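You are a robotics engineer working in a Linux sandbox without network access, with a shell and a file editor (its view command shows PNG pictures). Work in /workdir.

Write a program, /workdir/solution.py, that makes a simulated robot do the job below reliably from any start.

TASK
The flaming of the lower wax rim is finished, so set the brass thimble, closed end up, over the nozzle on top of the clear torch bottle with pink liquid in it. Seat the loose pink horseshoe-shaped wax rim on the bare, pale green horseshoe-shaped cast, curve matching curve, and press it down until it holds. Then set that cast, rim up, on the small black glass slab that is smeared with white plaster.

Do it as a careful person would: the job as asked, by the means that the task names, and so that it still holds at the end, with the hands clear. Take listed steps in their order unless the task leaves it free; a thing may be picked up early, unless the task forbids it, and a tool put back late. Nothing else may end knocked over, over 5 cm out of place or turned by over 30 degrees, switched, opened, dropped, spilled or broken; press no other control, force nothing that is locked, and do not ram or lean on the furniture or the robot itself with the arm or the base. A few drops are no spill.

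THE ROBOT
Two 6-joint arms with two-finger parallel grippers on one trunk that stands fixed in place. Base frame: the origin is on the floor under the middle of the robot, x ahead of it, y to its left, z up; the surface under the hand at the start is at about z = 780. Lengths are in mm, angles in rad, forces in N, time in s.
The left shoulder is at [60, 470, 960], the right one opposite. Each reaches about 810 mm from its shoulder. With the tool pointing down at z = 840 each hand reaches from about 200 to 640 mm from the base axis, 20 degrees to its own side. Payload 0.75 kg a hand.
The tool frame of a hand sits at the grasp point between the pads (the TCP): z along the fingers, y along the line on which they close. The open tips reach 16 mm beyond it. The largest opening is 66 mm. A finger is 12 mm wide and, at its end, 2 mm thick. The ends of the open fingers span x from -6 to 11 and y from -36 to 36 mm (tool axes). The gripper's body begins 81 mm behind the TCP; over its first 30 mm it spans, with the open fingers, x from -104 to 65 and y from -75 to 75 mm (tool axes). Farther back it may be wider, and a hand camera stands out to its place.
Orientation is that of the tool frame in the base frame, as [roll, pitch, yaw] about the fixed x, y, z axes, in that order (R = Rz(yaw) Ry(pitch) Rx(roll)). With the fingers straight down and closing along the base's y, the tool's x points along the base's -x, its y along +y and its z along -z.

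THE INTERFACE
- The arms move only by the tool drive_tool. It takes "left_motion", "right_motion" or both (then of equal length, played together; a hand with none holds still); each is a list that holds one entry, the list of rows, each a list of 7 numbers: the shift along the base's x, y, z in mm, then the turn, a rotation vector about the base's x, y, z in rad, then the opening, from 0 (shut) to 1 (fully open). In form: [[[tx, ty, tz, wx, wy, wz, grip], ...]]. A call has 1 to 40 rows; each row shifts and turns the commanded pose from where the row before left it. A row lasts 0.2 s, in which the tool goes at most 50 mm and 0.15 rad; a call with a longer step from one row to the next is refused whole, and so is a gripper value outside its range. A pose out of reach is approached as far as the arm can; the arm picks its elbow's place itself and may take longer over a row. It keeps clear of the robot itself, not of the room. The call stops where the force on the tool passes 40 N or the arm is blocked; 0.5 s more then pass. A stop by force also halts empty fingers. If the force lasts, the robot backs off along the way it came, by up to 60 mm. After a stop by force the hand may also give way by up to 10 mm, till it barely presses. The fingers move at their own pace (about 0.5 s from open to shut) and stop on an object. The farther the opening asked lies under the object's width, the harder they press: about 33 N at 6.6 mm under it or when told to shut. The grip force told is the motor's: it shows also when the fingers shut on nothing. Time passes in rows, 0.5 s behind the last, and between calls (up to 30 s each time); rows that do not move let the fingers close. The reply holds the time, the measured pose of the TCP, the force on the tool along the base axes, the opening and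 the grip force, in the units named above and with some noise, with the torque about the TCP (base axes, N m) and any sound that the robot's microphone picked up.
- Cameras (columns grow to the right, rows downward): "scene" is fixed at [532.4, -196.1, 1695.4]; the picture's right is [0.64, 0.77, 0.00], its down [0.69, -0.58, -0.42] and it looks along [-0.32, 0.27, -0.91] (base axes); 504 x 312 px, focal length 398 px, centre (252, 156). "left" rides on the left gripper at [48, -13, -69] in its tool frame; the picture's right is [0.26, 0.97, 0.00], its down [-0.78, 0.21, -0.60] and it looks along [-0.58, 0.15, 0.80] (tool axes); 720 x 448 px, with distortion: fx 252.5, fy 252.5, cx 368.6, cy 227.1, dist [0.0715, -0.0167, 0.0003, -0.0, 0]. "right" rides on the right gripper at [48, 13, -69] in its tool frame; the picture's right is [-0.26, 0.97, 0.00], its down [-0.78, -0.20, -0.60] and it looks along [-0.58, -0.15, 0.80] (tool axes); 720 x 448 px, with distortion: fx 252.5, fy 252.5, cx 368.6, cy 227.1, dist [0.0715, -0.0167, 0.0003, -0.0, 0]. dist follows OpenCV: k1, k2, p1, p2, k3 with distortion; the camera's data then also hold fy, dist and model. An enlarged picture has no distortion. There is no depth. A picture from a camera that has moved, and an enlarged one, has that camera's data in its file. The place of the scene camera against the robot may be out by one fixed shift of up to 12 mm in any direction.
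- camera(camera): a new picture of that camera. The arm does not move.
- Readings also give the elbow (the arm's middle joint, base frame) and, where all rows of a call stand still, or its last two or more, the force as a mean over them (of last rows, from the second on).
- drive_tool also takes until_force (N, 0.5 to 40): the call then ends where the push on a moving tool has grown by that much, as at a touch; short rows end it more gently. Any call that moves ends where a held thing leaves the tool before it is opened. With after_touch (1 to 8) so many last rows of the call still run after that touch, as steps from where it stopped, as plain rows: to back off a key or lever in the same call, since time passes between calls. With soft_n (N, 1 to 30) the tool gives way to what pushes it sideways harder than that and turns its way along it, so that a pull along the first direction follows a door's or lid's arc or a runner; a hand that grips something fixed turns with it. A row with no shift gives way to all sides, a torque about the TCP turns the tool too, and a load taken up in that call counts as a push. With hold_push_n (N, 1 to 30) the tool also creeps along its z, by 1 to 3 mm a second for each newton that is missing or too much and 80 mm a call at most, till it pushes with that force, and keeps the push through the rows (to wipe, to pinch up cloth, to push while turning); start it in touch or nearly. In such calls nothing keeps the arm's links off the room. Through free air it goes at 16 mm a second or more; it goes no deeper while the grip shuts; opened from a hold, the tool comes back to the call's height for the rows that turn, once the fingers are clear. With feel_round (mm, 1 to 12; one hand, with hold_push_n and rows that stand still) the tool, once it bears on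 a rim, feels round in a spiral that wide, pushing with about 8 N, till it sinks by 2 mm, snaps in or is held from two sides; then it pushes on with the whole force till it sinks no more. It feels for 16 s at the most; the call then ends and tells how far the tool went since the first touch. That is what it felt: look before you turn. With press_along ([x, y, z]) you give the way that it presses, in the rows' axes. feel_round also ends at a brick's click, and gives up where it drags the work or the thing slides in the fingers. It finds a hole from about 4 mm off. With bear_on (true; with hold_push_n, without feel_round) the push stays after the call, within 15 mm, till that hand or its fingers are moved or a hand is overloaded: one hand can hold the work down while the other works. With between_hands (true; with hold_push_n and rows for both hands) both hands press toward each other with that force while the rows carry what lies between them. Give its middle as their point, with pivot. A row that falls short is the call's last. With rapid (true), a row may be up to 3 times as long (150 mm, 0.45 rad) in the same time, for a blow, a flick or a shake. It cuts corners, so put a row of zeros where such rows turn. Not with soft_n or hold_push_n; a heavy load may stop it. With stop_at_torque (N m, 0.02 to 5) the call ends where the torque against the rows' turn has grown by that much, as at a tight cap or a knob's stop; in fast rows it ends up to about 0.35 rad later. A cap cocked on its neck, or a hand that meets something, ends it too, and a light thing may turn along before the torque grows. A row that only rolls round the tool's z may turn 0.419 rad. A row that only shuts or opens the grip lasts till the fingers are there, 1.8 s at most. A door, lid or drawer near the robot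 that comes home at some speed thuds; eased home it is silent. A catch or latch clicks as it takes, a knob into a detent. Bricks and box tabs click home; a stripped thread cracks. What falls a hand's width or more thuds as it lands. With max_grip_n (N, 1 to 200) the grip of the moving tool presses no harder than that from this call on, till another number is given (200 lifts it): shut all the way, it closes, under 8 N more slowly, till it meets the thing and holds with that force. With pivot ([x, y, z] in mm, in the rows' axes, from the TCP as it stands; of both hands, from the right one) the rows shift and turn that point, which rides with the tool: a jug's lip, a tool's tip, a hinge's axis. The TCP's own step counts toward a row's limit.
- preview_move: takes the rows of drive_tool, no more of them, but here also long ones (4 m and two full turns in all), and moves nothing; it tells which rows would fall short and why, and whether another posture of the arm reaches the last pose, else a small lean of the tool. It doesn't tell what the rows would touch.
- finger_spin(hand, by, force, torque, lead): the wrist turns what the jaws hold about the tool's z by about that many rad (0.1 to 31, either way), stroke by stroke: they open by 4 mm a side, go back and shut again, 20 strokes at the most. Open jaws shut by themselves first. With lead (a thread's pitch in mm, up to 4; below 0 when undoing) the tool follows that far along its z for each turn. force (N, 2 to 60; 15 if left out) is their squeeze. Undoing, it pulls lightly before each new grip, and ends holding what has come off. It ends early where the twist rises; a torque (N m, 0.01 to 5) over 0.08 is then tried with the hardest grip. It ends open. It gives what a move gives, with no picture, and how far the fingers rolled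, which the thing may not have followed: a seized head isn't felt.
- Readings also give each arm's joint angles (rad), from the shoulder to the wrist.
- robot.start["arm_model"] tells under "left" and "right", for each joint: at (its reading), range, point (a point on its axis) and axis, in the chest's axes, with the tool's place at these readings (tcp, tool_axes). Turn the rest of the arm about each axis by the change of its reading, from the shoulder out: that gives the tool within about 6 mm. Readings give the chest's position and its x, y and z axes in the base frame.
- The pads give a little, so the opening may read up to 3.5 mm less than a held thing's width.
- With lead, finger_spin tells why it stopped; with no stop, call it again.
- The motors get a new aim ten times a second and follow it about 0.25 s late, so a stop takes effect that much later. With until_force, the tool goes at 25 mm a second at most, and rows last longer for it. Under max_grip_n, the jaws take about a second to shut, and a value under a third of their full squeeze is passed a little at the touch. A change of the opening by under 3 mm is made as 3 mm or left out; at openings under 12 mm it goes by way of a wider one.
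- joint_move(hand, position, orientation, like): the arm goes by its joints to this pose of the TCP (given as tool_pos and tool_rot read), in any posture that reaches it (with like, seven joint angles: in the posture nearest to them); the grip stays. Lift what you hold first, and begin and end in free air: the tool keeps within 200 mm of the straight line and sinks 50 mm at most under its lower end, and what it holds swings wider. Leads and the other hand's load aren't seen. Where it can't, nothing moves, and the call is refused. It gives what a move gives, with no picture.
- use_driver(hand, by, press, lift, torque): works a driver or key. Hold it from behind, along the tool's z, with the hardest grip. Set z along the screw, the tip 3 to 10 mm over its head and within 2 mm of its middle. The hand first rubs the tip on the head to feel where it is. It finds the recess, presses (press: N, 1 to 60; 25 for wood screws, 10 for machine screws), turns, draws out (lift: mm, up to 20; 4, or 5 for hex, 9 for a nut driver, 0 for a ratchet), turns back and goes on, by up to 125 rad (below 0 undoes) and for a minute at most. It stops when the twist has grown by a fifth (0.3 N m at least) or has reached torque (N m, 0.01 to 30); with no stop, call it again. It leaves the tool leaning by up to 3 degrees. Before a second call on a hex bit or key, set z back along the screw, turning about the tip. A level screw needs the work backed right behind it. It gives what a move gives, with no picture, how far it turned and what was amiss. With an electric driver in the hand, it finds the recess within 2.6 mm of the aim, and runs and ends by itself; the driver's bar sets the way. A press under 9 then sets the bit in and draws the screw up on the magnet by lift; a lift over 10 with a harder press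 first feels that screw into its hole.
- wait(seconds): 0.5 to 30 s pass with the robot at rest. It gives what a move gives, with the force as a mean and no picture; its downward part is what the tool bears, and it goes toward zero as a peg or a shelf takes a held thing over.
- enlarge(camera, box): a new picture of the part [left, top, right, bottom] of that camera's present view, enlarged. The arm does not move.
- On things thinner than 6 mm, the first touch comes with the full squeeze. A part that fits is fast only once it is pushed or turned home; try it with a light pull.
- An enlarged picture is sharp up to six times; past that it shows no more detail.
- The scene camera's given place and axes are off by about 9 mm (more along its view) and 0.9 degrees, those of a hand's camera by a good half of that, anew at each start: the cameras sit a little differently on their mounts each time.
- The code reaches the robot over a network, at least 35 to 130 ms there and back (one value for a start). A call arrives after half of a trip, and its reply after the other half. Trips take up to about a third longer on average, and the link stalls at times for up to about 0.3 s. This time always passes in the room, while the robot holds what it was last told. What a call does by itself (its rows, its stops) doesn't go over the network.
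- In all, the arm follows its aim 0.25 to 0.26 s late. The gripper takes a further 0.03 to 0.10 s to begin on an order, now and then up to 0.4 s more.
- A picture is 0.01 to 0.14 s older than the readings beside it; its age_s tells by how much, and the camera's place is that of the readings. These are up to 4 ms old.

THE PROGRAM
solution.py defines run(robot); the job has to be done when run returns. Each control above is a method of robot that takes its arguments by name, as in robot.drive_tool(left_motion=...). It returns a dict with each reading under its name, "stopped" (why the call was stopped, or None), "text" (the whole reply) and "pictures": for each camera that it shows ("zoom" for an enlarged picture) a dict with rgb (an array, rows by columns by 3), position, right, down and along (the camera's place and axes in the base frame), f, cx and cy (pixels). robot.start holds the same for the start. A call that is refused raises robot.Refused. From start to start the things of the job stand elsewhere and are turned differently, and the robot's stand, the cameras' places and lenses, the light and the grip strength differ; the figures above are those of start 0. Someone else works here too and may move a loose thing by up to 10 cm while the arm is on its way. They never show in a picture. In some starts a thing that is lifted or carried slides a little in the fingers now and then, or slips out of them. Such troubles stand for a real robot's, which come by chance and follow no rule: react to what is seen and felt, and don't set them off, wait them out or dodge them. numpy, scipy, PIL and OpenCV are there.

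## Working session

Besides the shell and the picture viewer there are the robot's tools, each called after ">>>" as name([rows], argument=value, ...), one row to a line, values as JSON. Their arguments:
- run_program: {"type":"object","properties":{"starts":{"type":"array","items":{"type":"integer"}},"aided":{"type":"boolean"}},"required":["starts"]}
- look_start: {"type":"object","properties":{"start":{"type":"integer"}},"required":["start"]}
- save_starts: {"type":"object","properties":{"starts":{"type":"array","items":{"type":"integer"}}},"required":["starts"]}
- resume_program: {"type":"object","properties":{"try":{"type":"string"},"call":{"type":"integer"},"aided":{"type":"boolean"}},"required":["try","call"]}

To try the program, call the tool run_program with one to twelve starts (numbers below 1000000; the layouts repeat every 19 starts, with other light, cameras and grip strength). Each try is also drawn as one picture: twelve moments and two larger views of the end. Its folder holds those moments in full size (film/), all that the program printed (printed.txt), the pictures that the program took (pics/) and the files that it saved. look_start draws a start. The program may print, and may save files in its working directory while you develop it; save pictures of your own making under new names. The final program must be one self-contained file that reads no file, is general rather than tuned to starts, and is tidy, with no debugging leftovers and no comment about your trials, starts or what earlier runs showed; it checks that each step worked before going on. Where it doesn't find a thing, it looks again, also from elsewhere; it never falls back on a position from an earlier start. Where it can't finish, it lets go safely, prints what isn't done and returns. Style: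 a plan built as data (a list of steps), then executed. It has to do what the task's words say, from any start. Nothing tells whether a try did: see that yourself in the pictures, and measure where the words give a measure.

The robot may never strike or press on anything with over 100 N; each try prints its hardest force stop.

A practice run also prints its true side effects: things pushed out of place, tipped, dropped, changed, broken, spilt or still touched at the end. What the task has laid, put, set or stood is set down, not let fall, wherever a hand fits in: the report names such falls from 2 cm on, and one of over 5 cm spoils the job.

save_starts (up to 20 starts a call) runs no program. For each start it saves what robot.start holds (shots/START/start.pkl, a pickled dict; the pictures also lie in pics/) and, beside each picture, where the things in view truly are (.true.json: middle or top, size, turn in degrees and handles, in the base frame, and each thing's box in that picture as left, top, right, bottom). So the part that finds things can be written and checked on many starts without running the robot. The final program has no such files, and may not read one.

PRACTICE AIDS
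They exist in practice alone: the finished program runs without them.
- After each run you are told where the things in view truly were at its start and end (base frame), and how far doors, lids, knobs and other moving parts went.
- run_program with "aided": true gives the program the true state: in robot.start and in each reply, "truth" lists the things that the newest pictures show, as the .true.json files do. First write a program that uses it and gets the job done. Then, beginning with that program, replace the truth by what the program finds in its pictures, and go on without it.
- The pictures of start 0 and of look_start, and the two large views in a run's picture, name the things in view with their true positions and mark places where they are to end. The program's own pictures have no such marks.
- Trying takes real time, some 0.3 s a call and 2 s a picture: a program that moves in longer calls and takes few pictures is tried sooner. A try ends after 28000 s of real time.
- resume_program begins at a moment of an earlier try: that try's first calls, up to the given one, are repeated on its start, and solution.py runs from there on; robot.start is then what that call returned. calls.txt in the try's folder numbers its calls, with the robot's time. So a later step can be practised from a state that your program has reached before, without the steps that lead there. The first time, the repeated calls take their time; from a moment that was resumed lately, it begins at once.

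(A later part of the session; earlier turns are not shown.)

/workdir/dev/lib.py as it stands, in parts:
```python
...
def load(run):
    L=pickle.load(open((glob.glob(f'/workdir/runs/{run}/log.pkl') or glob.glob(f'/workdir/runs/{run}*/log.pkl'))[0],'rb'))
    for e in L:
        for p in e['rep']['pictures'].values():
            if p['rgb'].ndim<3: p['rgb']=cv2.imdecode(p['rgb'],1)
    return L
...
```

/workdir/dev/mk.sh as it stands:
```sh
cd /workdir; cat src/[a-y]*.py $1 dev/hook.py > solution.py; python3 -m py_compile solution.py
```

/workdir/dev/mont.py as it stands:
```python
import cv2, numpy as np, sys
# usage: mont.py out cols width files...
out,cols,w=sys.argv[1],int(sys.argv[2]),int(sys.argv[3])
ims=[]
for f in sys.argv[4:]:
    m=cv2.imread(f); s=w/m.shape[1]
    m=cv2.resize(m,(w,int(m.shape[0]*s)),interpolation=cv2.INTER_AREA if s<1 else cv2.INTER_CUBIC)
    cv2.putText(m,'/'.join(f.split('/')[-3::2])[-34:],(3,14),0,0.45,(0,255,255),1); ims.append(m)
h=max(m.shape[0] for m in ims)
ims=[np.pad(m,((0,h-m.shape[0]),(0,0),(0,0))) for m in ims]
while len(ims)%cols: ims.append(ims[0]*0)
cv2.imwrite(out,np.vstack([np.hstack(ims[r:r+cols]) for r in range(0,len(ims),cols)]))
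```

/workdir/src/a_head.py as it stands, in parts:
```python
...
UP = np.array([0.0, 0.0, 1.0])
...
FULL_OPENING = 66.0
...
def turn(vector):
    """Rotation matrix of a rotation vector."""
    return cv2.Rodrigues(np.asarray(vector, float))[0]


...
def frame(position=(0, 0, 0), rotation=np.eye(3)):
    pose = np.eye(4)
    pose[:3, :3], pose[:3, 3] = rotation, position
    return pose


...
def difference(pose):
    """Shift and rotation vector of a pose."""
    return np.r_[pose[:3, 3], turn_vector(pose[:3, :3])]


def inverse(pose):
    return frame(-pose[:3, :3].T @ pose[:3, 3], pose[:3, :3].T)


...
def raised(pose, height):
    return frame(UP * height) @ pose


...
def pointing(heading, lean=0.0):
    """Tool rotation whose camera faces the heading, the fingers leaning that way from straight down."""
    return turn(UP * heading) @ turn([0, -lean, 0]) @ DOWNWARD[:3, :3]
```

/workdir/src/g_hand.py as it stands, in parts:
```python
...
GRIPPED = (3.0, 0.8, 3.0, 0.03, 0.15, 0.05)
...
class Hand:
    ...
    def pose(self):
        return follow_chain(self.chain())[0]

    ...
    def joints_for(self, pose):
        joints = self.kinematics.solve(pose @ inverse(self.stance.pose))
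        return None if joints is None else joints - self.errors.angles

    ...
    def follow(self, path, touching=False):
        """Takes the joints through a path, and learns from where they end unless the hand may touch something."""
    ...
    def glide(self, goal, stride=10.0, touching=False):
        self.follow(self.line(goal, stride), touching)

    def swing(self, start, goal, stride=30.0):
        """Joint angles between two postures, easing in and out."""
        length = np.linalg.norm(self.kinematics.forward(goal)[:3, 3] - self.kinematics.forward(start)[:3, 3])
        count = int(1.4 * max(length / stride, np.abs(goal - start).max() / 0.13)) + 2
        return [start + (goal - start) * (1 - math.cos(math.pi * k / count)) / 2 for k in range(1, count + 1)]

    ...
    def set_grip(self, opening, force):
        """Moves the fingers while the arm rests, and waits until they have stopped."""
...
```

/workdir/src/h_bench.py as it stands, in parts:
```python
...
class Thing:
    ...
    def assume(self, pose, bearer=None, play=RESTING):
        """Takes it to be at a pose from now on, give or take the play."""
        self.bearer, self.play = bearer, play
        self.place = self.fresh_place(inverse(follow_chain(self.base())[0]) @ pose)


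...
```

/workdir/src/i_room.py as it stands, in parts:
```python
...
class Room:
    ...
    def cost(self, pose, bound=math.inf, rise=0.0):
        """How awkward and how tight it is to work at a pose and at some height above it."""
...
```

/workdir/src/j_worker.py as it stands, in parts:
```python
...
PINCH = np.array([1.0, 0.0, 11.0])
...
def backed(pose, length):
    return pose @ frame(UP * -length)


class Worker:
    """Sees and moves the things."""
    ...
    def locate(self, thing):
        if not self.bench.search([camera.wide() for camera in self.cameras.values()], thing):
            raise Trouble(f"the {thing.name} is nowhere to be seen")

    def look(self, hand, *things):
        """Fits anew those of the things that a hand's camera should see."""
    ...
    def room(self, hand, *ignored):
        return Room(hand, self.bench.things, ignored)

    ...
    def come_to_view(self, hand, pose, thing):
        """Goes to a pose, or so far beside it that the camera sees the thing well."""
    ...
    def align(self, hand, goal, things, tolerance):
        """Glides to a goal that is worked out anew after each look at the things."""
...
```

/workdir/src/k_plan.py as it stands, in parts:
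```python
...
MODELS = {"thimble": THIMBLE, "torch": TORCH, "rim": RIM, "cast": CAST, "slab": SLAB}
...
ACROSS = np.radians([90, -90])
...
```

```bash
cd /workdir && cat > dev/show.sh <<'EOF'
grep -v "^\[0\]" /workdir/runs/$1/dev.txt | grep -v "follow\|\] grip" | sed 's/ con [0-9.]* ag [0-9.]*//; s/  */ /g' | cut -c1-${2:-200}
EOF
bash dev/show.sh 013_start0 | sed -n '/view torch/,$p'; echo; bash dev/show.sh 013_start2 | sed -n '/view rim/,$p' | head -40
```

```text
[25] view torch [0. 0. 0.] 915.43 997.02
[25] route right 957.18 0.63 16.93 22.55
[27] accept v025 thimble right merit 0.87 len 117 sur 0.78 at [480.8 -73.7 970.7] yaw 44.9 tilt 0.3 rel [ 5.8 -0.2 26.9] miss [ 0.9 -0.2 -0.1 -0.1 -2.5 -0. ] TRUE [474.0, -75.0, 970.0] 11.0 2
[27] accept v026 torch right merit 0.92 len 793 sur 1.89 at [477.4 -72.8 843. ] yaw 1.0 tilt 0.1 TRUE [473.0, -75.0, 843.0] 21.0 0
[29] accept v027 thimble right merit 0.95 len 117 sur 0.89 at [477.3 -71.9 964.1] yaw 45.9 tilt 0.7 rel [ 5.7 -0.2 26.9] miss [ 1. -0.2 -0. 0.1 -3. -0.2] TRUE [473.0, -74.0, 964.0] 12.0 2
[29] accept v028 torch right merit 0.91 len 750 sur 0.66 at [477.3 -72.8 843. ] yaw 1.0 tilt 0.2 TRUE [473.0, -75.0, 843.0] 21.0 0
[29] align [-0.6 0.8 1.1 -0.2 -0.4 0.1]
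[31] accept v029 thimble right merit 0.86 len 117 sur 0.90 at [476.5 -72.2 948. ] yaw 46.4 tilt 0.6 rel [ 5.7 -0.1 26.9] miss [ 1. -0.1 -0. 0.1 -3.1 -0.2] TRUE [472.0, -74.0, 947.0] 12.0 3
[31] accept v030 torch right merit 0.90 len 714 sur 0.95 at [477.2 -72.8 843. ] yaw 0.6 tilt 0.2 TRUE [473.0, -75.0, 843.0] 21.0 0
[31] align [-0.2 1.2 -0.8 -0.4 -0.4 -0.7]
[32] touch 0 [-0.3 -0.2 0.5] [3.2, 3.9, 6.8]
[33] touch 3 [-0.3 -0.2 -2.1] [3.8, 3.8, 6.7]
[34] touch 6 [ 0.4 -0.1 -4.5] [-1.4, -2.7, 6.4]
[35] touch 9 [ 0.3 -0.1 -4.5] [4.5, 2.8, 10.6]
[36] accept v031 thimble right merit 0.84 len 115 sur 6.83 at [478. -72.8 925.5] yaw 45.8 tilt 1.9 rel [ 4.7 -0.2 26.2] miss [ 0.8 -0. 0.9 0.1 -1.3 -0.1] TRUE [473.0, -75.0, 926.0] 14.0 0
[36] accept v032 torch right merit 0.86 len 634 sur 1.69 at [477.4 -72.7 843. ] yaw 0.3 tilt 0.2 TRUE [473.0, -75.0, 843.0] 22.0 0
[36] rel [ 0.8 0.6 128.2 0.8 -1.7 45.3]
[39] accept v033 torch right merit 0.89 len 644 sur 0.92 at [477.3 -72.7 843. ] yaw 0.1 tilt 0.2 TRUE [473.0, -75.0, 843.0] 22.0 0
[39] accept v034 thimble right merit 0.92 len 191 sur 0.64 at [477.3 -73.1 925.3] yaw 43.7 tilt 0.3 rel [ 0.1 -0.1 128.3] miss [-0.9 0. 0.1 -0.1 1.6 -1.8] TRUE [473.0, -76.0, 926.0] 14.0 0
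[39] rel [ 0.1 -0.1 128.3 0.1 -0.2 43.4]
[39] grasp 0.25 left [ 8.5 0.2 -56.4]
[39] view rim [0. 0. 0.] 494.11 540.64
[39] route right 0 3.51 27.66 100.00
[40] route left 0 33.87 100.00 58.87
[42] accept v035 rim left merit 1.00 len 405 sur 2.09 at [346.8 22.5 790.5] yaw -89.1 tilt 0.1 TRUE [344.0, 20.0, 790.0] -90.0 0
[44] accept v036 rim left merit 1.00 len 412 sur 0.93 at [347.1 22.4 790.5] yaw -89.1 tilt 0.1 TRUE [344.0, 20.0, 790.0] -90.0 0
[44] align [ 0.8 2.3 1. -0.2 -0.1 -0.2]
[46] accept v037 rim left merit 0.99 len 424 sur 1.19 at [346.9 22.7 790.5] yaw -89.1 tilt 0.1 TRUE [344.0, 20.0, 790.0] -90.0 0
[46] align [-0.3 0.1 0.5 -0.5 -0. -0.2]
[48] width 47.50 9.20
[50] accept v038 rim left merit 1.00 len 286 sur 0.42 at [346.7 23.8 806.7] yaw -88.5 tilt 0.6 rel [ 3.9 -0.2 26.5] miss [ 0.2 0.7 -0.5 0.8 -0.5 -0.1] TRUE [343.0, 21.0, 807.0] -90.0 1
[50] view cast [60. 0. 0.] 368.12 369.12
[50] route left 848.06 0.96 8.18 19.57
[52] accept v039 rim left merit 1.00 len 278 sur 14.81 at [353.7 144.3 840.1] yaw -10.5 tilt 1.5 rel [ 2. -1.2 26.5] miss [ 1. 1.9 0.2 0.7 -1. 3.4] TRUE [353.0, 139.0, 841.0] -11.0 1
[52] accept v040 cast left merit 1.00 len 326 sur 1.89 at [295.8 145.6 790.5] yaw -13.8 tilt 0.1 TRUE [295.0, 145.0, 791.0] -15.0 0
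[54] accept v041 rim left merit 1.00 len 278 sur 1.18 at [297.8 141.8 827.2] yaw -13.3 tilt 0.5 rel [ 2.1 -0.9 26.4] miss [ 0.8 1.7 0.4 0.3 -0.7 3.5] TRUE [296.0, 139.0, 828.0] -15.0 1
[54] accept v042 cast left merit 1.00 len 136 sur 0.69 at [296. 145.6 790.5] yaw -13.8 tilt 0.0 TRUE [295.0, 145.0, 791.0] -15.0 0
[54] align [ 0.2 -2.7 -1.6 0.3 0.3 -0.5]
[56] accept v043 rim left merit 1.00 len 275 sur 0.61 at [294.4 142.1 826.5] yaw -13.7 tilt 0.2 rel [ 2.1 -0.9 26.3] miss [ 0.7 1.7 0.4 0.2 -0.7 3.5] TRUE [292.0, 140.0, 827.0] -15.0 1
[56] accept v044 cast left merit 0.98 len 146 sur 0.94 at [295.9 145.7 790.5] yaw -13.8 tilt 0.0 TRUE [295.0, 145.0, 791.0] -15.0 0
[56] align [ 0.8 1.2 -0.9 0. 0.2 -0.1]
[58] accept v045 rim left merit 1.00 len 274 sur 1.08 at [296.5 142.6 815.2] yaw -13.9 tilt 0.3 rel [ 2.1 -0.9 26.3] miss [ 0.8 1.7 0.4 0.1 -0.7 3.6] TRUE [295.0, 139.0, 816.0] -15.0 1
[58] accept v046 cast left merit 1.00 len 160 sur 0.97 at [295.9 145.7 790.5] yaw -13.8 tilt 0.1 TRUE [295.0, 145.0, 791.0] -15.0 0
[58] align [-0.1 -1.6 -1.6 0.1 0.3 0.1]
[60] accept v047 rim left merit 1.00 len 274 sur 0.75 at [295.5 142.4 813.7] yaw -13.9 tilt 0.4 rel [ 2.1 -1. 26.3] miss [ 0.8 1.7 0.5 0. -0.7 3.6] TRUE [294.0, 139.0, 814.0] -15.0 1
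[60] accept v048 cast left merit 1.00 len 166 sur 0.61 at [296. 145.7 790.5] yaw -13.8 tilt 0.1 TRUE [295.0, 145.0, 791.0] -15.0 0
[60] align [ 0.5 -0.5 -0.2 0.2 0.4 0. ]
[61] touch 0 [0. 0.6 1.2] [1.4, 0.7, 6.1]
[62] TEXT ['heard: snap']
[62] touch 3 [ 0.2 0.4 -0.4] [2.5, -1.4, 10.1]
[63] accept v049 rim left merit 1.00 len 275 sur 0.93 at [295.6 143.6 803.2] yaw -13.9 tilt 0.2 rel [ 2.2 -1. 26.2] miss [ 0.8 1.7 0.6 -0.1 -0.8 3.6] TRUE [294.0, 140.0, 804.0] -15.0 1
[63] accept v050 cast left merit 1.00 len 175 sur 1.83 at [296.4 145.8 790.5] yaw -13.9 tilt 0.1 TRUE [296.0, 145.0, 791.0] -15.0 0
[63] rel [-0.3 -3. 12.8 -0.1 -0.3 -0. ]
[64] press 4 True [ 0.1 0. -0.1] [8.4, -13.1, 11.7] 46.80
[65] press 8 True [-0.3 -0.4 -1.4] [5.0, -9.4, 16.4] 46.30
[66] press 12 True [-0.4 -0.4 -1.7] [7.4, -12.9, 19.8] 46.30
[68] accept v051 rim left merit 1.00 len 264 sur 14.82 at [294.8 144.9 803.8] yaw -14.7 tilt 0.7 rel [ 1.2 -0.5 24.6] miss [-0.3 0.8 1.7 -0. 0.9 -0.5] TRUE [293.0, 142.0, 804.0] -16.0 1
[68] accept v052 cast left merit 0.99 len 171 sur 4.13 at [296.9 145.8 790.5] yaw -14.0 tilt 0.1 TRUE [294.0, 147.0, 791.0] -16.0 1
[71] accept v053 cast left merit 0.91 len 297 sur 4.98 at [297.7 145.4 790.4] yaw -14.3 tilt 0.0 TRUE [294.0, 148.0, 791.0] -16.0 0
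[71] accept v054 rim left merit 0.98 len 406 sur 0.47 at [296.4 142.8 803.2] yaw -15.3 tilt 1.7 rel [-0.5 -3.1 12.9] miss [ 0. -0.1 -0.3 -1.3 -1.6 -0.4] TRUE [292.0, 143.0, 804.0] -16.0 0
[71] rel [-0.5 -3.1 12.9 -1.3 -1. -1. ]
[71] grasp 0.14 left [ -4.2 -16.3 -54.5]
[71] view cast [0. 0. 0.] 777.36 812.80
[71] route left 0 12.56 37.75 53.59
[73] accept v055 cast left merit 0.75 len 633 sur 2.55 at [296.9 145.6 790.5] yaw -14.2 tilt 0.1 TRUE [294.0, 148.0, 791.0] -16.0 0
[75] accept v056 cast left merit 0.80 len 620 sur 2.26 at [296.5 145.8 790.5] yaw -14.3 tilt 0.2 TRUE [294.0, 148.0, 791.0] -16.0 0
[75] align [ 0.5 -1.6 0.5 -0. 0. 0.1]
[77] accept v057 cast left merit 0.78 len 568 sur 1.85 at [296.3 145.8 790.6] yaw -14.3 tilt 0.2 TRUE [294.0, 148.0, 791.0] -16.0 0
[77] align [ 0.8 -0.7 -1.1 0. 0.4 -0.1]
[79] width 50.40 8.60
[81] accept v058 cast left merit 0.77 len 527 sur 0.47 at [293.5 146.8 814.3] yaw -14.5 tilt 0.1 rel [10.1 0.6 37.7] miss [ 0.6 0.3 -0. -0.1 -0.4 -0.1] TRUE [292.0, 148.0, 814.0] -15.0 0
[81] view slab [-21.2 -21.2 0. ] 438.61 479.65
[81] route left 867.79 2.00 5.85 7.56
[83] accept v059 cast left merit 0.80 len 532 sur 0.81 at [459.7 59.2 824.5] yaw 39.0 tilt 0.5 rel [10.1 0.6 37.7] miss [ 0.6 0.4 -0.1 0.1 -0.3 -0.1] TRUE [455.0, 56.0, 824.0] 38.0 0
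[83] accept v060 slab left merit 0.97 len 420 sur 1.58 at [478.9 82.7 782.4] yaw 144.4 tilt 0.2 TRUE [476.0, 79.0, 782.0] 144.0 0
[85] accept v061 cast left merit 0.78 len 533 sur 1.05 at [479.1 80.4 815.2] yaw 39.1 tilt 0.4 rel [10.2 0.5 37.7] miss [ 0.5 0.4 -0.1 0.3 -0.4 -0.1] TRUE [474.0, 77.0, 815.0] 38.0 0
[85] accept v062 slab left merit 0.92 len 253 sur 1.22 at [479. 82.7 782.3] yaw 144.3 tilt 0.2 TRUE [476.0, 79.0, 782.0] 144.0 0
[85] align [ 1. -1.8 1.8 0.2 0.4 0.2]
[87] accept v063 cast left merit 0.78 len 533 sur 0.94 at [479.7 81. 813.7] yaw 39.2 tilt 0.3 rel [10.2 0.5 37.7] miss [ 0.5 0.4 -0.2 0.4 -0.4 -0.1] TRUE [475.0, 78.0, 812.0] 39.0 0
[87] accept v064 slab left merit 0.94 len 241 sur 0.61 at [479.1 82.6 782.3] yaw 144.3 tilt 0.2 TRUE [476.0, 79.0, 782.0] 144.0 0
[87] align [ 1.8 -1.2 3.4 0.1 0.3 0. ]
[89] accept v065 cast left merit 0.77 len 533 sur 1.61 at [480.6 81.6 814.3] yaw 39.4 tilt 0.5 rel [10.2 0.5 37.8] miss [ 0.5 0.4 -0.2 0.5 -0.4 -0.2] TRUE [476.0, 78.0, 815.0] 39.0 0
[89] accept v066 slab left merit 0.92 len 234 sur 1.51 at [478.9 82.7 782.3] yaw 144.3 tilt 0.2 TRUE [476.0, 79.0, 782.0] 144.0 0
[89] align [ 0.7 -0.2 2.6 0.1 0.5 -0.1]
[91] accept v067 cast left merit 0.77 len 530 sur 0.91 at [481.7 81.1 809. ] yaw 39.5 tilt 0.5 rel [10.2 0.5 37.8] miss [ 0.5 0.4 -0.3 0.5 -0.4 -0.2] TRUE [477.0, 78.0, 808.0] 39.0 1
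[91] accept v068 slab left merit 0.95 len 241 sur 1.01 at [479. 82.7 782.3] yaw 144.3 tilt 0.2 TRUE [476.0, 79.0, 782.0] 144.0 0
[91] align [-1.2 0.2 -3.5 -0.2 -0.3 -0.1]
[93] accept v069 cast left merit 0.76 len 528 sur 0.94 at [480.2 80.7 806.1] yaw 39.3 tilt 0.5 rel [10.2 0.5 37.8] miss [ 0.5 0.4 -0.3 0.6 -0.4 -0.2] TRUE [475.0, 77.0, 806.0] 39.0 1
[93] accept v070 slab left merit 0.96 len 251 sur 1.00 at [479. 82.7 782.3] yaw 144.3 tilt 0.2 TRUE [476.0, 79.0, 782.0] 144.0 0
[93] align [-0.3 -1. -0.9 0.2 -0.1 -0.1]
[94] touch 0 [ 2.1 -0.2 3.4] [-1.6, 2.0, 7.0]
[95] accept v071 cast left merit 0.72 len 509 sur 23.50 at [480.2 81.4 799.6] yaw 37.3 tilt 7.2 rel [13.2 -2.6 35.9] miss [-3.1 3.5 1. 6.5 4.2 -2.1] TRUE [475.0, 79.0, 800.0] 37.0 7
[95] accept v072 slab left merit 0.93 len 224 sur 0.80 at [479. 82.8 782.2] yaw 144.3 tilt 0.2 TRUE [476.0, 79.0, 782.0] 144.0 0
[95] rel [ -0.7 0.8 9.5 7.8 -2.8 -106.3]
[98] accept v073 slab left merit 0.84 len 286 sur 1.40 at [479. 82.8 782.2] yaw 144.4 tilt 0.2 TRUE [476.0, 79.0, 782.0] 144.0 0
[98] accept v074 cast left merit 0.79 len 648 sur 2.11 at [476.7 76.4 800.2] yaw 32.0 tilt 10.5 rel [-0.1 7.5 10.1] miss [-6.6 -1.4 0.3 1.4 3.4 -5.4] TRUE [472.0, 73.0, 800.0] 32.0 10
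[98] rel [ -0.1 7.5 10.1 12.2 -1.4 -111.4]

[32] view rim [0. 0. 0.] 441.11 442.11
[32] route right 0 9.21 33.22 100.00
[33] route left 0 33.53 100.00 58.53
[35] accept v031 rim left merit 0.99 len 359 sur 2.16 at [344. 18. 790.5] yaw -90.4 tilt 0.0 TRUE [344.0, 20.0, 790.0] -90.0 0
[37] accept v032 rim left merit 1.00 len 339 sur 0.80 at [343.9 18. 790.5] yaw -90.4 tilt 0.0 TRUE [344.0, 20.0, 790.0] -90.0 0
[37] align [ 1.6 -0.4 0.7 0.1 -0.1 0.2]
[39] accept v033 rim left merit 0.99 len 297 sur 0.90 at [343.7 18.3 790.5] yaw -90.3 tilt 0.0 TRUE [344.0, 20.0, 790.0] -90.0 0
[39] align [-1.5 -0.8 0.5 0.1 0. 0.2]
[41] accept v034 rim left merit 1.00 len 294 sur 0.62 at [343.6 18.4 790.5] yaw -90.3 tilt 0.0 TRUE [344.0, 20.0, 790.0] -90.0 0
[41] align [-1.3 -1.1 0.5 0.3 -0.2 0. ]
[43] width 48.30 8.80
[45] accept v035 rim left merit 0.99 len 332 sur 7.69 at [354.6 21.6 791.3] yaw -89.8 tilt 3.3 rel [13. -1.2 44.8] miss [ -1.2 10.7 -18.8 -2.8 0.3 0.4] TRUE [354.0, 23.0, 790.0] -89.0 0
[45] view cast [-42.4 -42.4 0. ] 361.71 362.71
[45] route left 850.83 0.12 -0.89 24.64
[46] STOP clock: 62.8
left_tool_pos: [343.6, 23.2, 825.9]
left_tool_rot: [-3.115, 0.004, 0.058]
left_wrist_force: [-1.6, 2.0, -0.3]
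left_torque: [0.06, 0.05, 0.01]
left_grip_width: 27.7
left_finger_force: 0.1
left_joint angles: [1.009, 0.778, 0.0, 1.152, -0.01, 1.234, -2.072]
left_elbow: [194.9, 256.0, 1132.0
[46] TROUBLE the left arm was stopped
[46] view cast [-42.4 -42.4 0. ] 361.71 362.71
[46] route left 853.44 0.30 1.71 24.64
[48] reject v036 rim left merit 0.09 len 248
[48] TROUBLE the rim is not where it was
[52] candidate rim scene 0.48 0.89 [353.4 20.1]
[53] accept v037 rim scene merit 1.00 len 378 sur 1.43 at [354. 21.5 790.4] yaw -89.5 tilt 0.0 TRUE [354.0, 23.0, 790.0] -89.0 0
[53] accept v038 rim left merit 0.86 len 403 sur 1.55 at [354.7 21.6 790.4] yaw -89.7 tilt 0.0 TRUE [354.0, 23.0, 790.0] -89.0 0
[53] reject v039 rim right merit 0.00 len 0
[53] grasp 0.25 left [ 0. 0. -57.]
[53] view rim [0. 0. 0.] 434.65 435.65
[53] route left 0 33.50 58.84 58.53
[55] accept v040 rim left merit 1.00 len 358 sur 1.29 at [354.8 21.4 790.4] yaw -89.5 tilt 0.0 TRUE [354.0, 23.0, 790.0] -89.0 0
[57] accept v041 rim left merit 1.00 len 344 sur 0.81 at [354.9 21.4 790.4] yaw -89.5 tilt 0.0 TRUE [354.0, 23.0, 790.0] -89.0 0
[57] align [-1.1 -1.3 0.2 -0.4 0.3 -0.1]
[59] accept v042 rim left merit 1.00 len 303 sur 1.05 at [354.9 21.6 790.4] yaw -89.4 tilt 0.1 TRUE [354.0, 23.0, 790.0] -89.0 0
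[59] align [-1.5 -1.4 -1. -0.1 0. -0. ]
```

View /workdir/runs/013_start0/film.png

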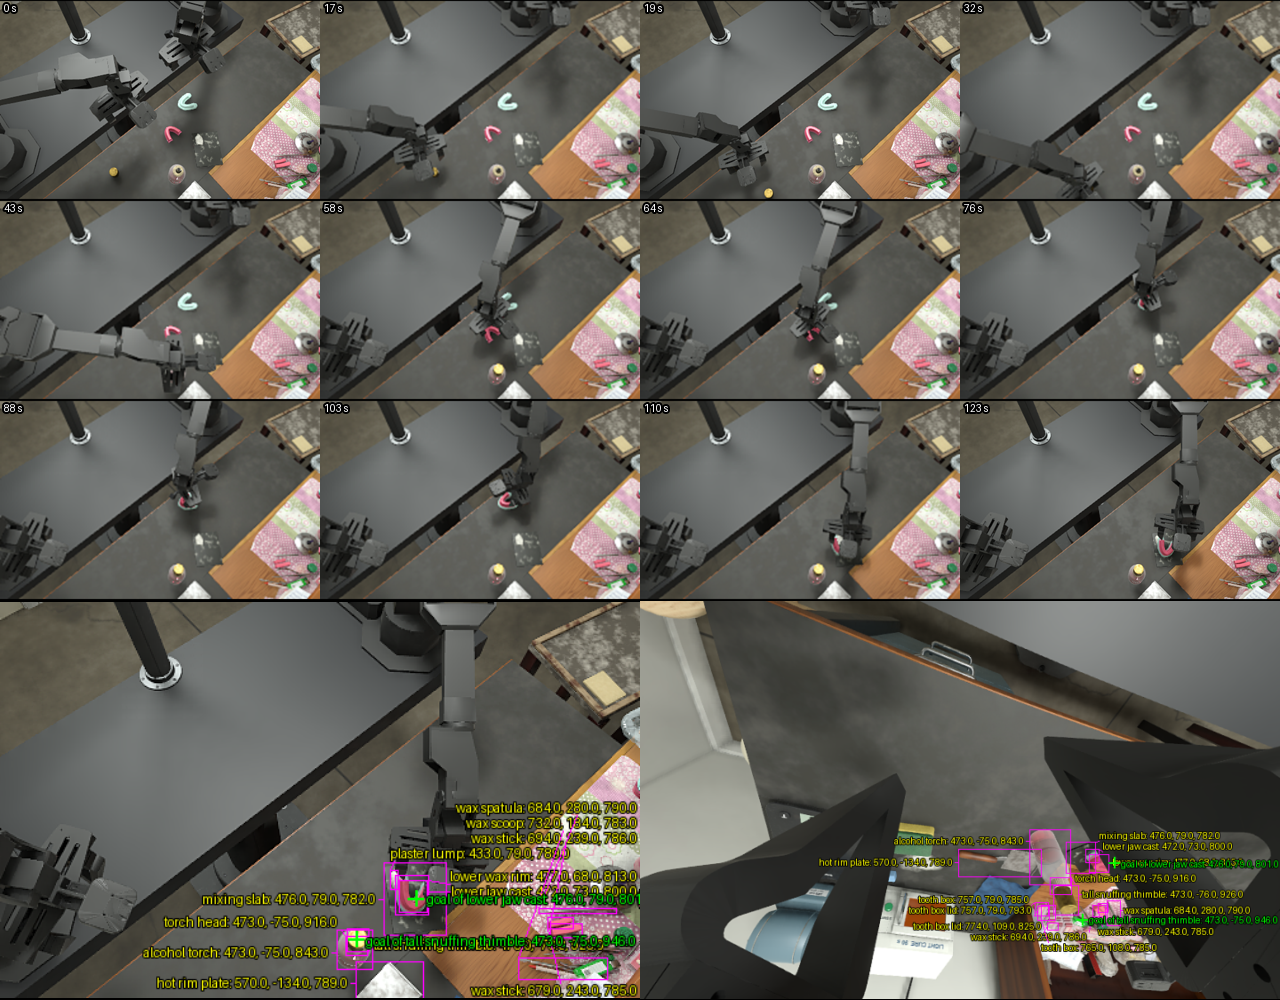

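```bash
cd /workdir && grep -h "TRUE" runs/013_start0/dev.txt | grep thimble | sed -n 4,6p | cut -c1-200; python3 - <<'EOF'
import pickle,numpy as np
for run,a,b in (('013_start2',41,67),('013_start0',46,54)):
  L=pickle.load(open(f'runs/{run}/log.pkl','rb'))
  for i,e in enumerate(L):
    r=e['rep']
    if a<=i<=b:
        T={t['name']:t for t in r.get('truth',[])}.get('lower wax rim')
        if e['f']=='drive_tool': print(i,r['clock'],len(e['k']['left_motion'][0]),r['left_tool_pos'],r['left_tool_rot'],r['left_grip_width'],r['left_finger_force'],r['stopped'])
        else: print(i,e['f'],T and (T['centre'],T['yaw'],T['tilt']))
EOF
python3 dev/mont.py dev/m.png 4 450 $(ls runs/013_start2/v03[4-6]*.jpg runs/013_start2/v04[2-9]*.jpg)
```

```text
[8] accept v016 thimble right merit 1.00 con 0.00 ag 1.00 len 188 sur 1.18 at [ 331.8 -230.   797. ] yaw -4.8 tilt 0.1 TRUE [325.0, -228.0, 797.0] -35.0 0
[14] accept v018 thimble right merit 1.00 con 0.00 ag 1.00 len 159 sur 0.66 at [ 420.  -233.4  797. ] yaw -0.5 tilt 0.0 TRUE [412.0, -232.0, 797.0] -37.0 0
[14] accept v020 thimble scene merit 0.77 con 0.00 ag 0.77 len 151 sur 1.69 at [ 419.7 -232.5  797.1] yaw -1.1 tilt 0.0 TRUE [412.0, -232.0, 797.0] -37.0 0
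41 enlarge ([344.0, 20.0, 790.0], -90.0, 0)
42 59.0 4 [343.5, 23.9, 802.8] [-3.122, 0.0, 0.057] 48.5 8.6 None
43 60.4 4 [343.4, 24.1, 802.9] [-3.121, 0.0, 0.057] 48.3 8.8 None
44 61.6 3 [343.3, 24.0, 823.3] [-3.115, 0.004, 0.058] 45.6 0.2 None
45 enlarge ([354.0, 23.0, 790.0], -89.0, 0)
46 62.8 31 [343.6, 23.2, 825.9] [-3.115, 0.004, 0.058] 27.7 0.1 stopped in row 1 (left hand): the held thing left the tool; the commanded pose is now the measured one
47 69.7 31 [304.8, 196.5, 873.8] [3.103, -0.1, 2.239] 0.0 26.4 None
48 enlarge ([354.0, 23.0, 790.0], -89.0, 0)
49 71.3 4 [304.6, 196.2, 873.6] [3.1, -0.098, 2.248] 65.9 0.1 None
50 camera ([354.0, 23.0, 790.0], -89.0, 0)
51 camera ([354.0, 23.0, 790.0], -89.0, 0)
52 camera ([354.0, 23.0, 790.0], -89.0, 0)
53 enlarge ([354.0, 23.0, 790.0], -89.0, 0)
54 79.3 27 [359.5, 23.1, 870.7] [3.11, -0.003, 0.07] 65.9 0.1 None
55 enlarge ([354.0, 23.0, 790.0], -89.0, 0)
56 80.9 4 [353.7, 26.5, 836.0] [-3.133, -0.007, 0.075] 65.9 0.0 None
57 enlarge ([354.0, 23.0, 790.0], -89.0, 0)
58 82.5 4 [353.2, 27.3, 805.1] [-3.128, -0.004, 0.073] 65.9 0.1 None
59 enlarge ([354.0, 23.0, 790.0], -89.0, 0)
60 84.0 4 [353.1, 27.3, 804.6] [-3.128, -0.004, 0.073] 48.9 2.0 None
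61 85.5 4 [353.1, 27.4, 804.6] [-3.128, -0.004, 0.073] 47.9 8.6 None
62 86.7 3 [352.7, 27.4, 825.3] [-3.12, 0.0, 0.073] 47.9 8.6 None
63 enlarge ([354.0, 25.0, 811.0], -88.0, 0)
64 90.5 28 [340.8, 102.3, 849.4] [-3.122, -0.045, 1.068] 32.1 0.1 stopped in row 13 (left hand): the held thing left the tool; the commanded pose is now the measured one
65 94.0 14 [296.5, 207.0, 854.9] [3.114, -0.054, 2.234] 0.8 0.1 None
66 enlarge ([357.0, 104.0, 790.0], -46.0, 0)
46 enlarge ([344.0, 20.0, 790.0], -90.0, 0)
47 61.0 4 [343.3, 14.8, 805.3] [-3.123, 0.164, -3.084] 48.7 0.0 None
48 62.4 4 [343.4, 14.7, 805.3] [-3.123, 0.164, -3.083] 47.5 9.2 None
49 64.2 3 [343.0, 16.2, 822.1] [-3.135, 0.161, -3.079] 47.5 9.9 None
50 enlarge ([343.0, 21.0, 807.0], -90.0, 1)
51 69.0 19 [351.3, 135.8, 854.9] [-3.128, 0.14, -1.775] 46.6 9.7 None
52 enlarge ([353.0, 139.0, 841.0], -11.0, 1)
53 71.3 7 [294.5, 134.6, 842.0] [-3.135, 0.122, -1.828] 46.8 10.2 None
54 enlarge ([296.0, 139.0, 828.0], -15.0, 1)
```

View /workdir/dev/m.png

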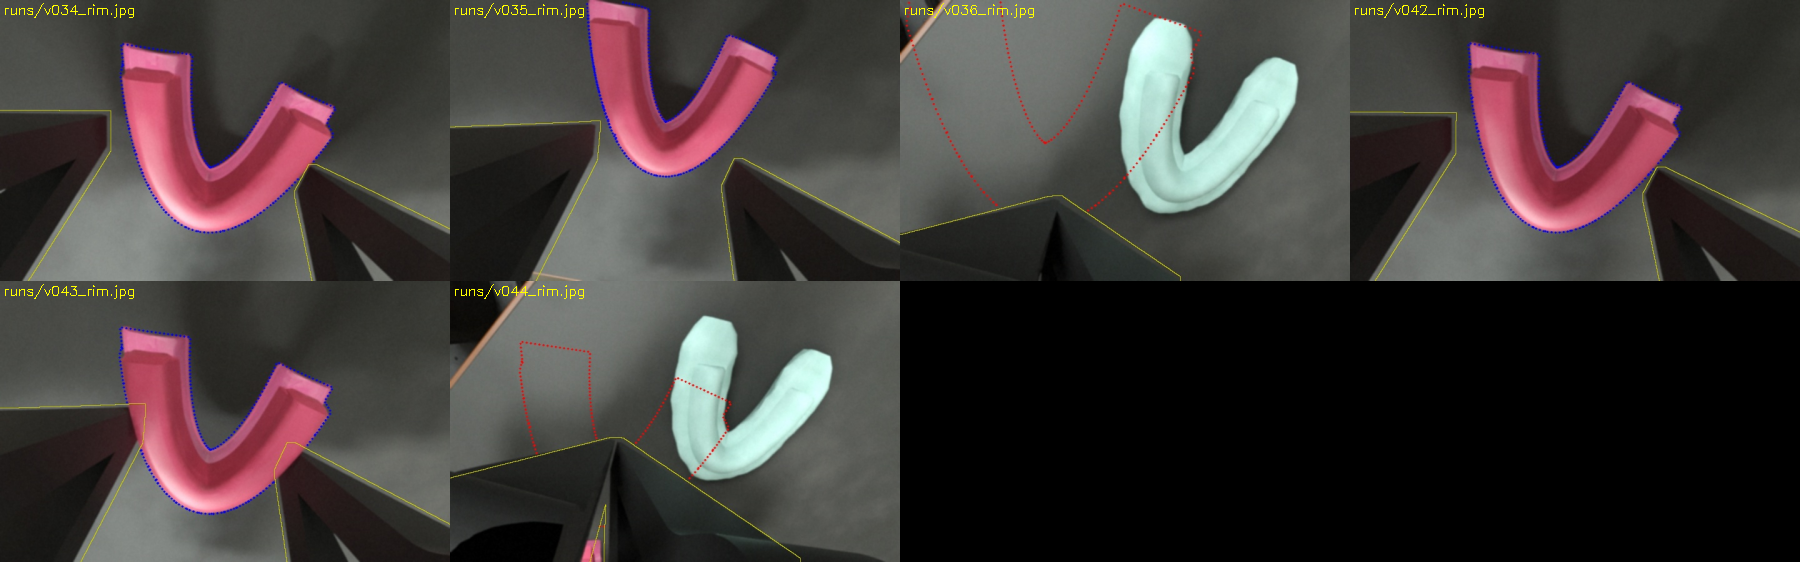

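```bash
cd /workdir && cat > dev/e8.py <<'EOF'
def run(robot):
    w=Worker(robot,MODELS); thing=w.things['rim']; rng=np.random.default_rng(0)
    hand=w.hands[0]
    def grasp_of(kind):
        c=[frame((0,-14.5,14.5) if kind=='apex' else (0,0,15.5),pointing(h,0.0))@frame(-PINCH) for h in ((0,math.pi) if kind=='apex' else ACROSS)]
        return min(c,key=lambda g:w.room(hand,thing).cost(thing.pose@g))
    for kind in ('wedge','apex','wedge','apex'):
        try:
            hand.set_grip(FULL_OPENING,200)
            if thing.place is None: w.locate(thing)
            g=grasp_of(kind)
            w.come_to_view(hand, backed(thing.pose @ g, 70.0), thing); w.look(hand, thing)
            if kind=='apex': hand.set_grip(36,200)
            w.align(hand, lambda: backed(thing.pose @ g, 32.0), [thing], 3)
            w.align(hand, lambda: thing.pose @ g, [thing], 2)
            hand.set_grip(0,11); home=hand.pose
            thing.assume(thing.pose,hand,GRIPPED); w.look(hand,thing); h0=thing.place.pose
            print(kind,'width',hand.width,hand.reply['left_finger_force'])
            for k in range(7):
                goal=raised(home,30) if k in(0,6) else frame((-rng.uniform(0,60),rng.uniform(-20,60),35))@home@frame(rotation=turn(UP*rng.uniform(-.7,.7)))
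                if k in (0,6): hand.glide(goal)
                else: hand.follow(hand.swing(hand.joints,hand.joints_for(goal)))
                w.look(hand,thing); print('   ',k,hand.width,hand.reply['left_finger_force'],difference(thing.place.pose@inverse(h0))*[1,1,1,57,57,57])
            hand.glide(home,touching=True); thing.assume(thing.pose); hand.set_grip(36 if kind=='apex' else 66,200); hand.glide(raised(hand.pose,60))
        except Trouble as t:
            print('   ',t,hand.width); thing.bearer=thing.place=None
EOF
bash dev/mk.sh dev/e8.py
```

```text
(no output)
```

>>> run_program(starts=[2,5], aided=true)

```text
start 2: the program ran to its end; ended at 174 s after 120 calls; force stops 0; side effects: none; picture: runs/014_start2/film.png
truly, at the start (base frame, mm): tall snuffing thimble middle [437.0, 7.0, 797.0], turned 104.0 degrees; torch head middle [351.0, -140.0, 916.0], turned 95.0 degrees; lower jaw cast middle [334.0, 252.0, 791.0], turned 36.0 degrees; mixing slab middle [468.0, 109.0, 782.0], turned 80.0 degrees; alcohol torch middle [351.0, -140.0, 843.0], turned 95.0 degrees; lower wax rim middle [344.0, 20.0, 790.0], turned -90.0 degrees; plaster lump middle [449.0, 147.0, 789.0], turned 83.0 degrees; hot rim plate middle [570.0, -134.0, 789.0], turned -87.0 degrees; wax stick middle [679.0, 243.0, 785.0], turned -117.0 degrees; wax spatula middle [684.0, 280.0, 790.0], turned -130.0 degrees; wax stick middle [694.0, 239.0, 786.0], turned -120.0 degrees
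truly, at the end (base frame, mm): tall snuffing thimble middle [437.0, 7.0, 797.0], turned 104.0 degrees; torch head middle [351.0, -140.0, 916.0], turned 95.0 degrees; lower jaw cast middle [334.0, 252.0, 791.0], turned 36.0 degrees; mixing slab middle [468.0, 109.0, 782.0], turned 80.0 degrees; lower wax rim middle [349.0, 18.0, 790.0], turned -88.0 degrees; alcohol torch middle [351.0, -140.0, 843.0], turned 95.0 degrees; plaster lump middle [449.0, 147.0, 789.0], turned 83.0 degrees; hot rim plate middle [570.0, -134.0, 789.0], turned -87.0 degrees; sponge middle [555.0, -350.0, 796.0]; blue work cloth middle [739.0, -50.0, 786.0], its own corners [[640.0, 13.0, 783.0], [635.0, -134.0, 786.0], [818.0, -150.0, 781.0], [819.0, 8.0, 785.0]], 95% lying open; wax stick middle [679.0, 243.0, 785.0], turned -117.0 degrees; wax stick middle [694.0, 239.0, 786.0], turned -120.0 degrees; tooth box lid middle [757.0, 79.0, 793.0], turned to -0.0 degrees (shut 0.0, open 170.0); tooth box middle [757.0, 79.0, 785.0], turned -164.0 degrees; wax scoop middle [732.0, 184.0, 783.0], turned 37.0 degrees; wax spatula middle [684.0, 280.0, 790.0], turned -130.0 degrees
truly, parts that move: tooth box lid turns from 0 (shut) to 170 (open) degrees: -0 at the start, -0 to -0 on the way, -0 at the end
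wedge width 47.2 9.1
    0 47.2 9.4 [-0.  -0.   0.  -0.   0.  -0.1]
    1 47.2 10.2 [-0.  -0.1  0.1 -0.1  0.1 -0.2]
    2 47.2 9.7 [-0.  -0.1  0.1 -0.2  0.  -0.1]
    3 47.2 9.7 [-0.  -0.1  0.1 -0.2  0.1 -0.1]
    4 47.2 9.5 [-0.  -0.1  0.1 -0.2  0.1 -0.2]
    5 47.2 9.7 [-0.  -0.1  0.1 -0.2  0.1 -0.2]
    6 47.2 9.7 [-0.  -0.1  0.  -0.2  0.1 -0.2]
apex width 15.3 10.0
    0 15.3 9.3 [ 0.   0.1 -0.   0.1 -0.1  0. ]
    1 15.3 9.0 [ 0.   0.1  0.   0.2 -0.1  0. ]
    2 15.3 9.1 [ 0.   0.1  0.   0.3 -0.2  0.1]
    3 15.1 9.4 [ 0.   0.1  0.1  0.2 -0.1  0.2]
    4 15.1 9.7 [ 0.   0.1  0.1  0.1 -0.1  0.2]
    5 15.1 9.2 [ 0.   0.1  0.2  0.1 -0.1  0.2]
    6 15.1 9.1 [-0.   0.1  0.2  0.  -0.1  0.3]
wedge width 46.0 8.6
    0 46.0 8.4 [ 0.1  0.1 -0.   0.3 -0.2  0. ]
    1 46.0 9.1 [ 0.1  0.1  0.   0.4 -0.3 -0. ]
    2 46.0 8.7 [ 0.1  0.2  0.   0.5 -0.3 -0. ]
    3 46.0 9.0 [ 0.2  0.2  0.   0.5 -0.4  0. ]
    4 45.8 8.6 [ 0.2  0.2  0.   0.5 -0.4  0. ]
    5 45.8 8.7 [ 0.2  0.2  0.1  0.6 -0.4  0. ]
    6 45.8 8.3 [ 0.2  0.2  0.   0.6 -0.4  0. ]
apex width 17.2 9.5
    0 17.2 9.5 [-0.1 -0.2 -0.1 -0.4  0.4 -0.1]
    1 17.2 10.0 [-0.1 -0.3 -0.1 -0.6  0.4 -0.1]
    2 17.2 9.0 [-0.1 -0.4 -0.2 -0.8  0.4 -0.1]
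    3 17.2 9.6 [-0.1 -0.4 -0.2 -0.9  0.4 -0.2]
    4 17.2 10.2 [-0.1 -0.5 -0.2 -1.   0.5 -0.2]
    5 17.2 9.4 [-0.1 -0.5 -0.2 -1.1  0.4 -0.2]
    6 17.2 8.9 [-0.1 -0.5 -0.2 -1.1  0.5 -0.2]

start 5: the program ran to its end; ended at 154 s after 118 calls; force stops 0; side effects: none; picture: runs/014_start5/film.png
truly, at the start (base frame, mm): tall snuffing thimble middle [251.0, -69.0, 797.0], turned -23.0 degrees; torch head middle [466.0, -72.0, 916.0], turned -44.0 degrees; lower jaw cast middle [287.0, 270.0, 791.0], turned -82.0 degrees; mixing slab middle [474.0, 124.0, 782.0], turned 29.0 degrees; lower wax rim middle [344.0, 70.0, 790.0], turned -90.0 degrees; alcohol torch middle [466.0, -72.0, 843.0], turned -44.0 degrees; plaster lump middle [491.0, 163.0, 789.0], turned 32.0 degrees; hot rim plate middle [570.0, -84.0, 789.0], turned -87.0 degrees; sponge middle [555.0, -300.0, 796.0]
truly, at the end (base frame, mm): tall snuffing thimble middle [251.0, -69.0, 797.0], turned -23.0 degrees; torch head middle [466.0, -72.0, 916.0], turned -44.0 degrees; lower jaw cast middle [287.0, 270.0, 791.0], turned -82.0 degrees; mixing slab middle [474.0, 124.0, 782.0], turned 29.0 degrees; lower wax rim middle [346.0, 70.0, 790.0], turned -84.0 degrees; alcohol torch middle [466.0, -72.0, 843.0], turned -44.0 degrees; plaster lump middle [491.0, 163.0, 789.0], turned 32.0 degrees; hot rim plate middle [570.0, -84.0, 789.0], turned -87.0 degrees; blue work cloth middle [739.0, 0.0, 786.0], its own corners [[640.0, 63.0, 783.0], [635.0, -84.0, 786.0], [818.0, -100.0, 781.0], [819.0, 59.0, 785.0]], 95% lying open; wax stick middle [679.0, 293.0, 785.0], turned -117.0 degrees; sponge middle [555.0, -300.0, 796.0]; wax stick middle [694.0, 289.0, 786.0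], turned -120.0 degrees; tooth box lid middle [757.0, 129.0, 793.0], turned to -0.0 degrees (shut 0.0, open 170.0); tooth box middle [757.0, 129.0, 785.0], turned -164.0 degrees; wax scoop middle [732.0, 234.0, 783.0], turned 37.0 degrees; wax spatula middle [684.0, 330.0, 790.0], turned -130.0 degrees
truly, parts that move: tooth box lid turns from 0 (shut) to 170 (open) degrees: -0 at the start, -0 to -0 on the way, -0 at the end
wedge width 46.8 8.9
    0 46.8 9.2 [ 0.1  0.1 -0.1  0.2 -0.3  0. ]
    1 46.8 9.3 [ 0.1  0.1 -0.   0.3 -0.3 -0. ]
    2 46.8 9.1 [ 0.2  0.1 -0.   0.3 -0.5  0. ]
    3 46.8 8.6 [ 0.2  0.1 -0.   0.4 -0.5  0. ]
    4 46.8 9.4 [ 0.2  0.1 -0.   0.4 -0.5  0. ]
    5 46.8 8.9 [ 0.2  0.1 -0.   0.4 -0.5  0. ]
    6 46.8 9.2 [ 0.2  0.1 -0.   0.4 -0.5  0. ]
apex width 16.8 8.7
    0 16.8 8.6 [-0.  -0.1 -0.  -0.3  0.2 -0.1]
    1 16.8 8.5 [-0.1 -0.2  0.  -0.5  0.3 -0.1]
    2 16.8 9.2 [-0.  -0.2 -0.  -0.6  0.2 -0.1]
    3 16.8 9.4 [-0.1 -0.3  0.  -0.7  0.2 -0.2]
    4 16.8 8.6 [-0.1 -0.3  0.  -0.8  0.2 -0.2]
    5 16.8 9.1 [-0.1 -0.3  0.  -0.9  0.2 -0.2]
    6 16.6 9.9 [-0.1 -0.3  0.1 -0.9  0.2 -0.2]
wedge width 47.0 9.1
    0 47.0 9.5 [ 0.   0.1  0.   0.1 -0.2 -0.1]
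    1 47.0 9.0 [ 0.1  0.1  0.   0.2 -0.2 -0.1]
    2 47.0 8.5 [ 0.1  0.1  0.1  0.2 -0.2 -0.2]
    3 47.0 9.5 [ 0.1  0.1  0.1  0.2 -0.3 -0.1]
    4 47.0 9.4 [ 0.1  0.1  0.1  0.3 -0.3 -0.1]
    5 47.0 8.8 [ 0.1  0.1  0.1  0.3 -0.3 -0.2]
    6 47.0 9.2 [ 0.1  0.1  0.1  0.3 -0.3 -0.1]
apex width 16.8 9.3
    0 16.8 9.4 [-0.  -0.2 -0.1 -0.4  0.1 -0.1]
    1 16.8 9.3 [-0.  -0.2 -0.  -0.6  0.2 -0.1]
    2 16.8 10.0 [-0.  -0.3  0.  -0.8  0.2 -0.1]
    3 16.8 9.6 [-0.  -0.3 -0.  -0.9  0.1 -0.2]
    4 16.8 9.3 [-0.  -0.4 -0.  -1.   0.2 -0.2]
    5 16.8 9.3 [-0.  -0.4 -0.  -1.   0.1 -0.2]
    6 16.8 9.2 [-0.  -0.4 -0.  -1.1  0.2 -0.2]
```

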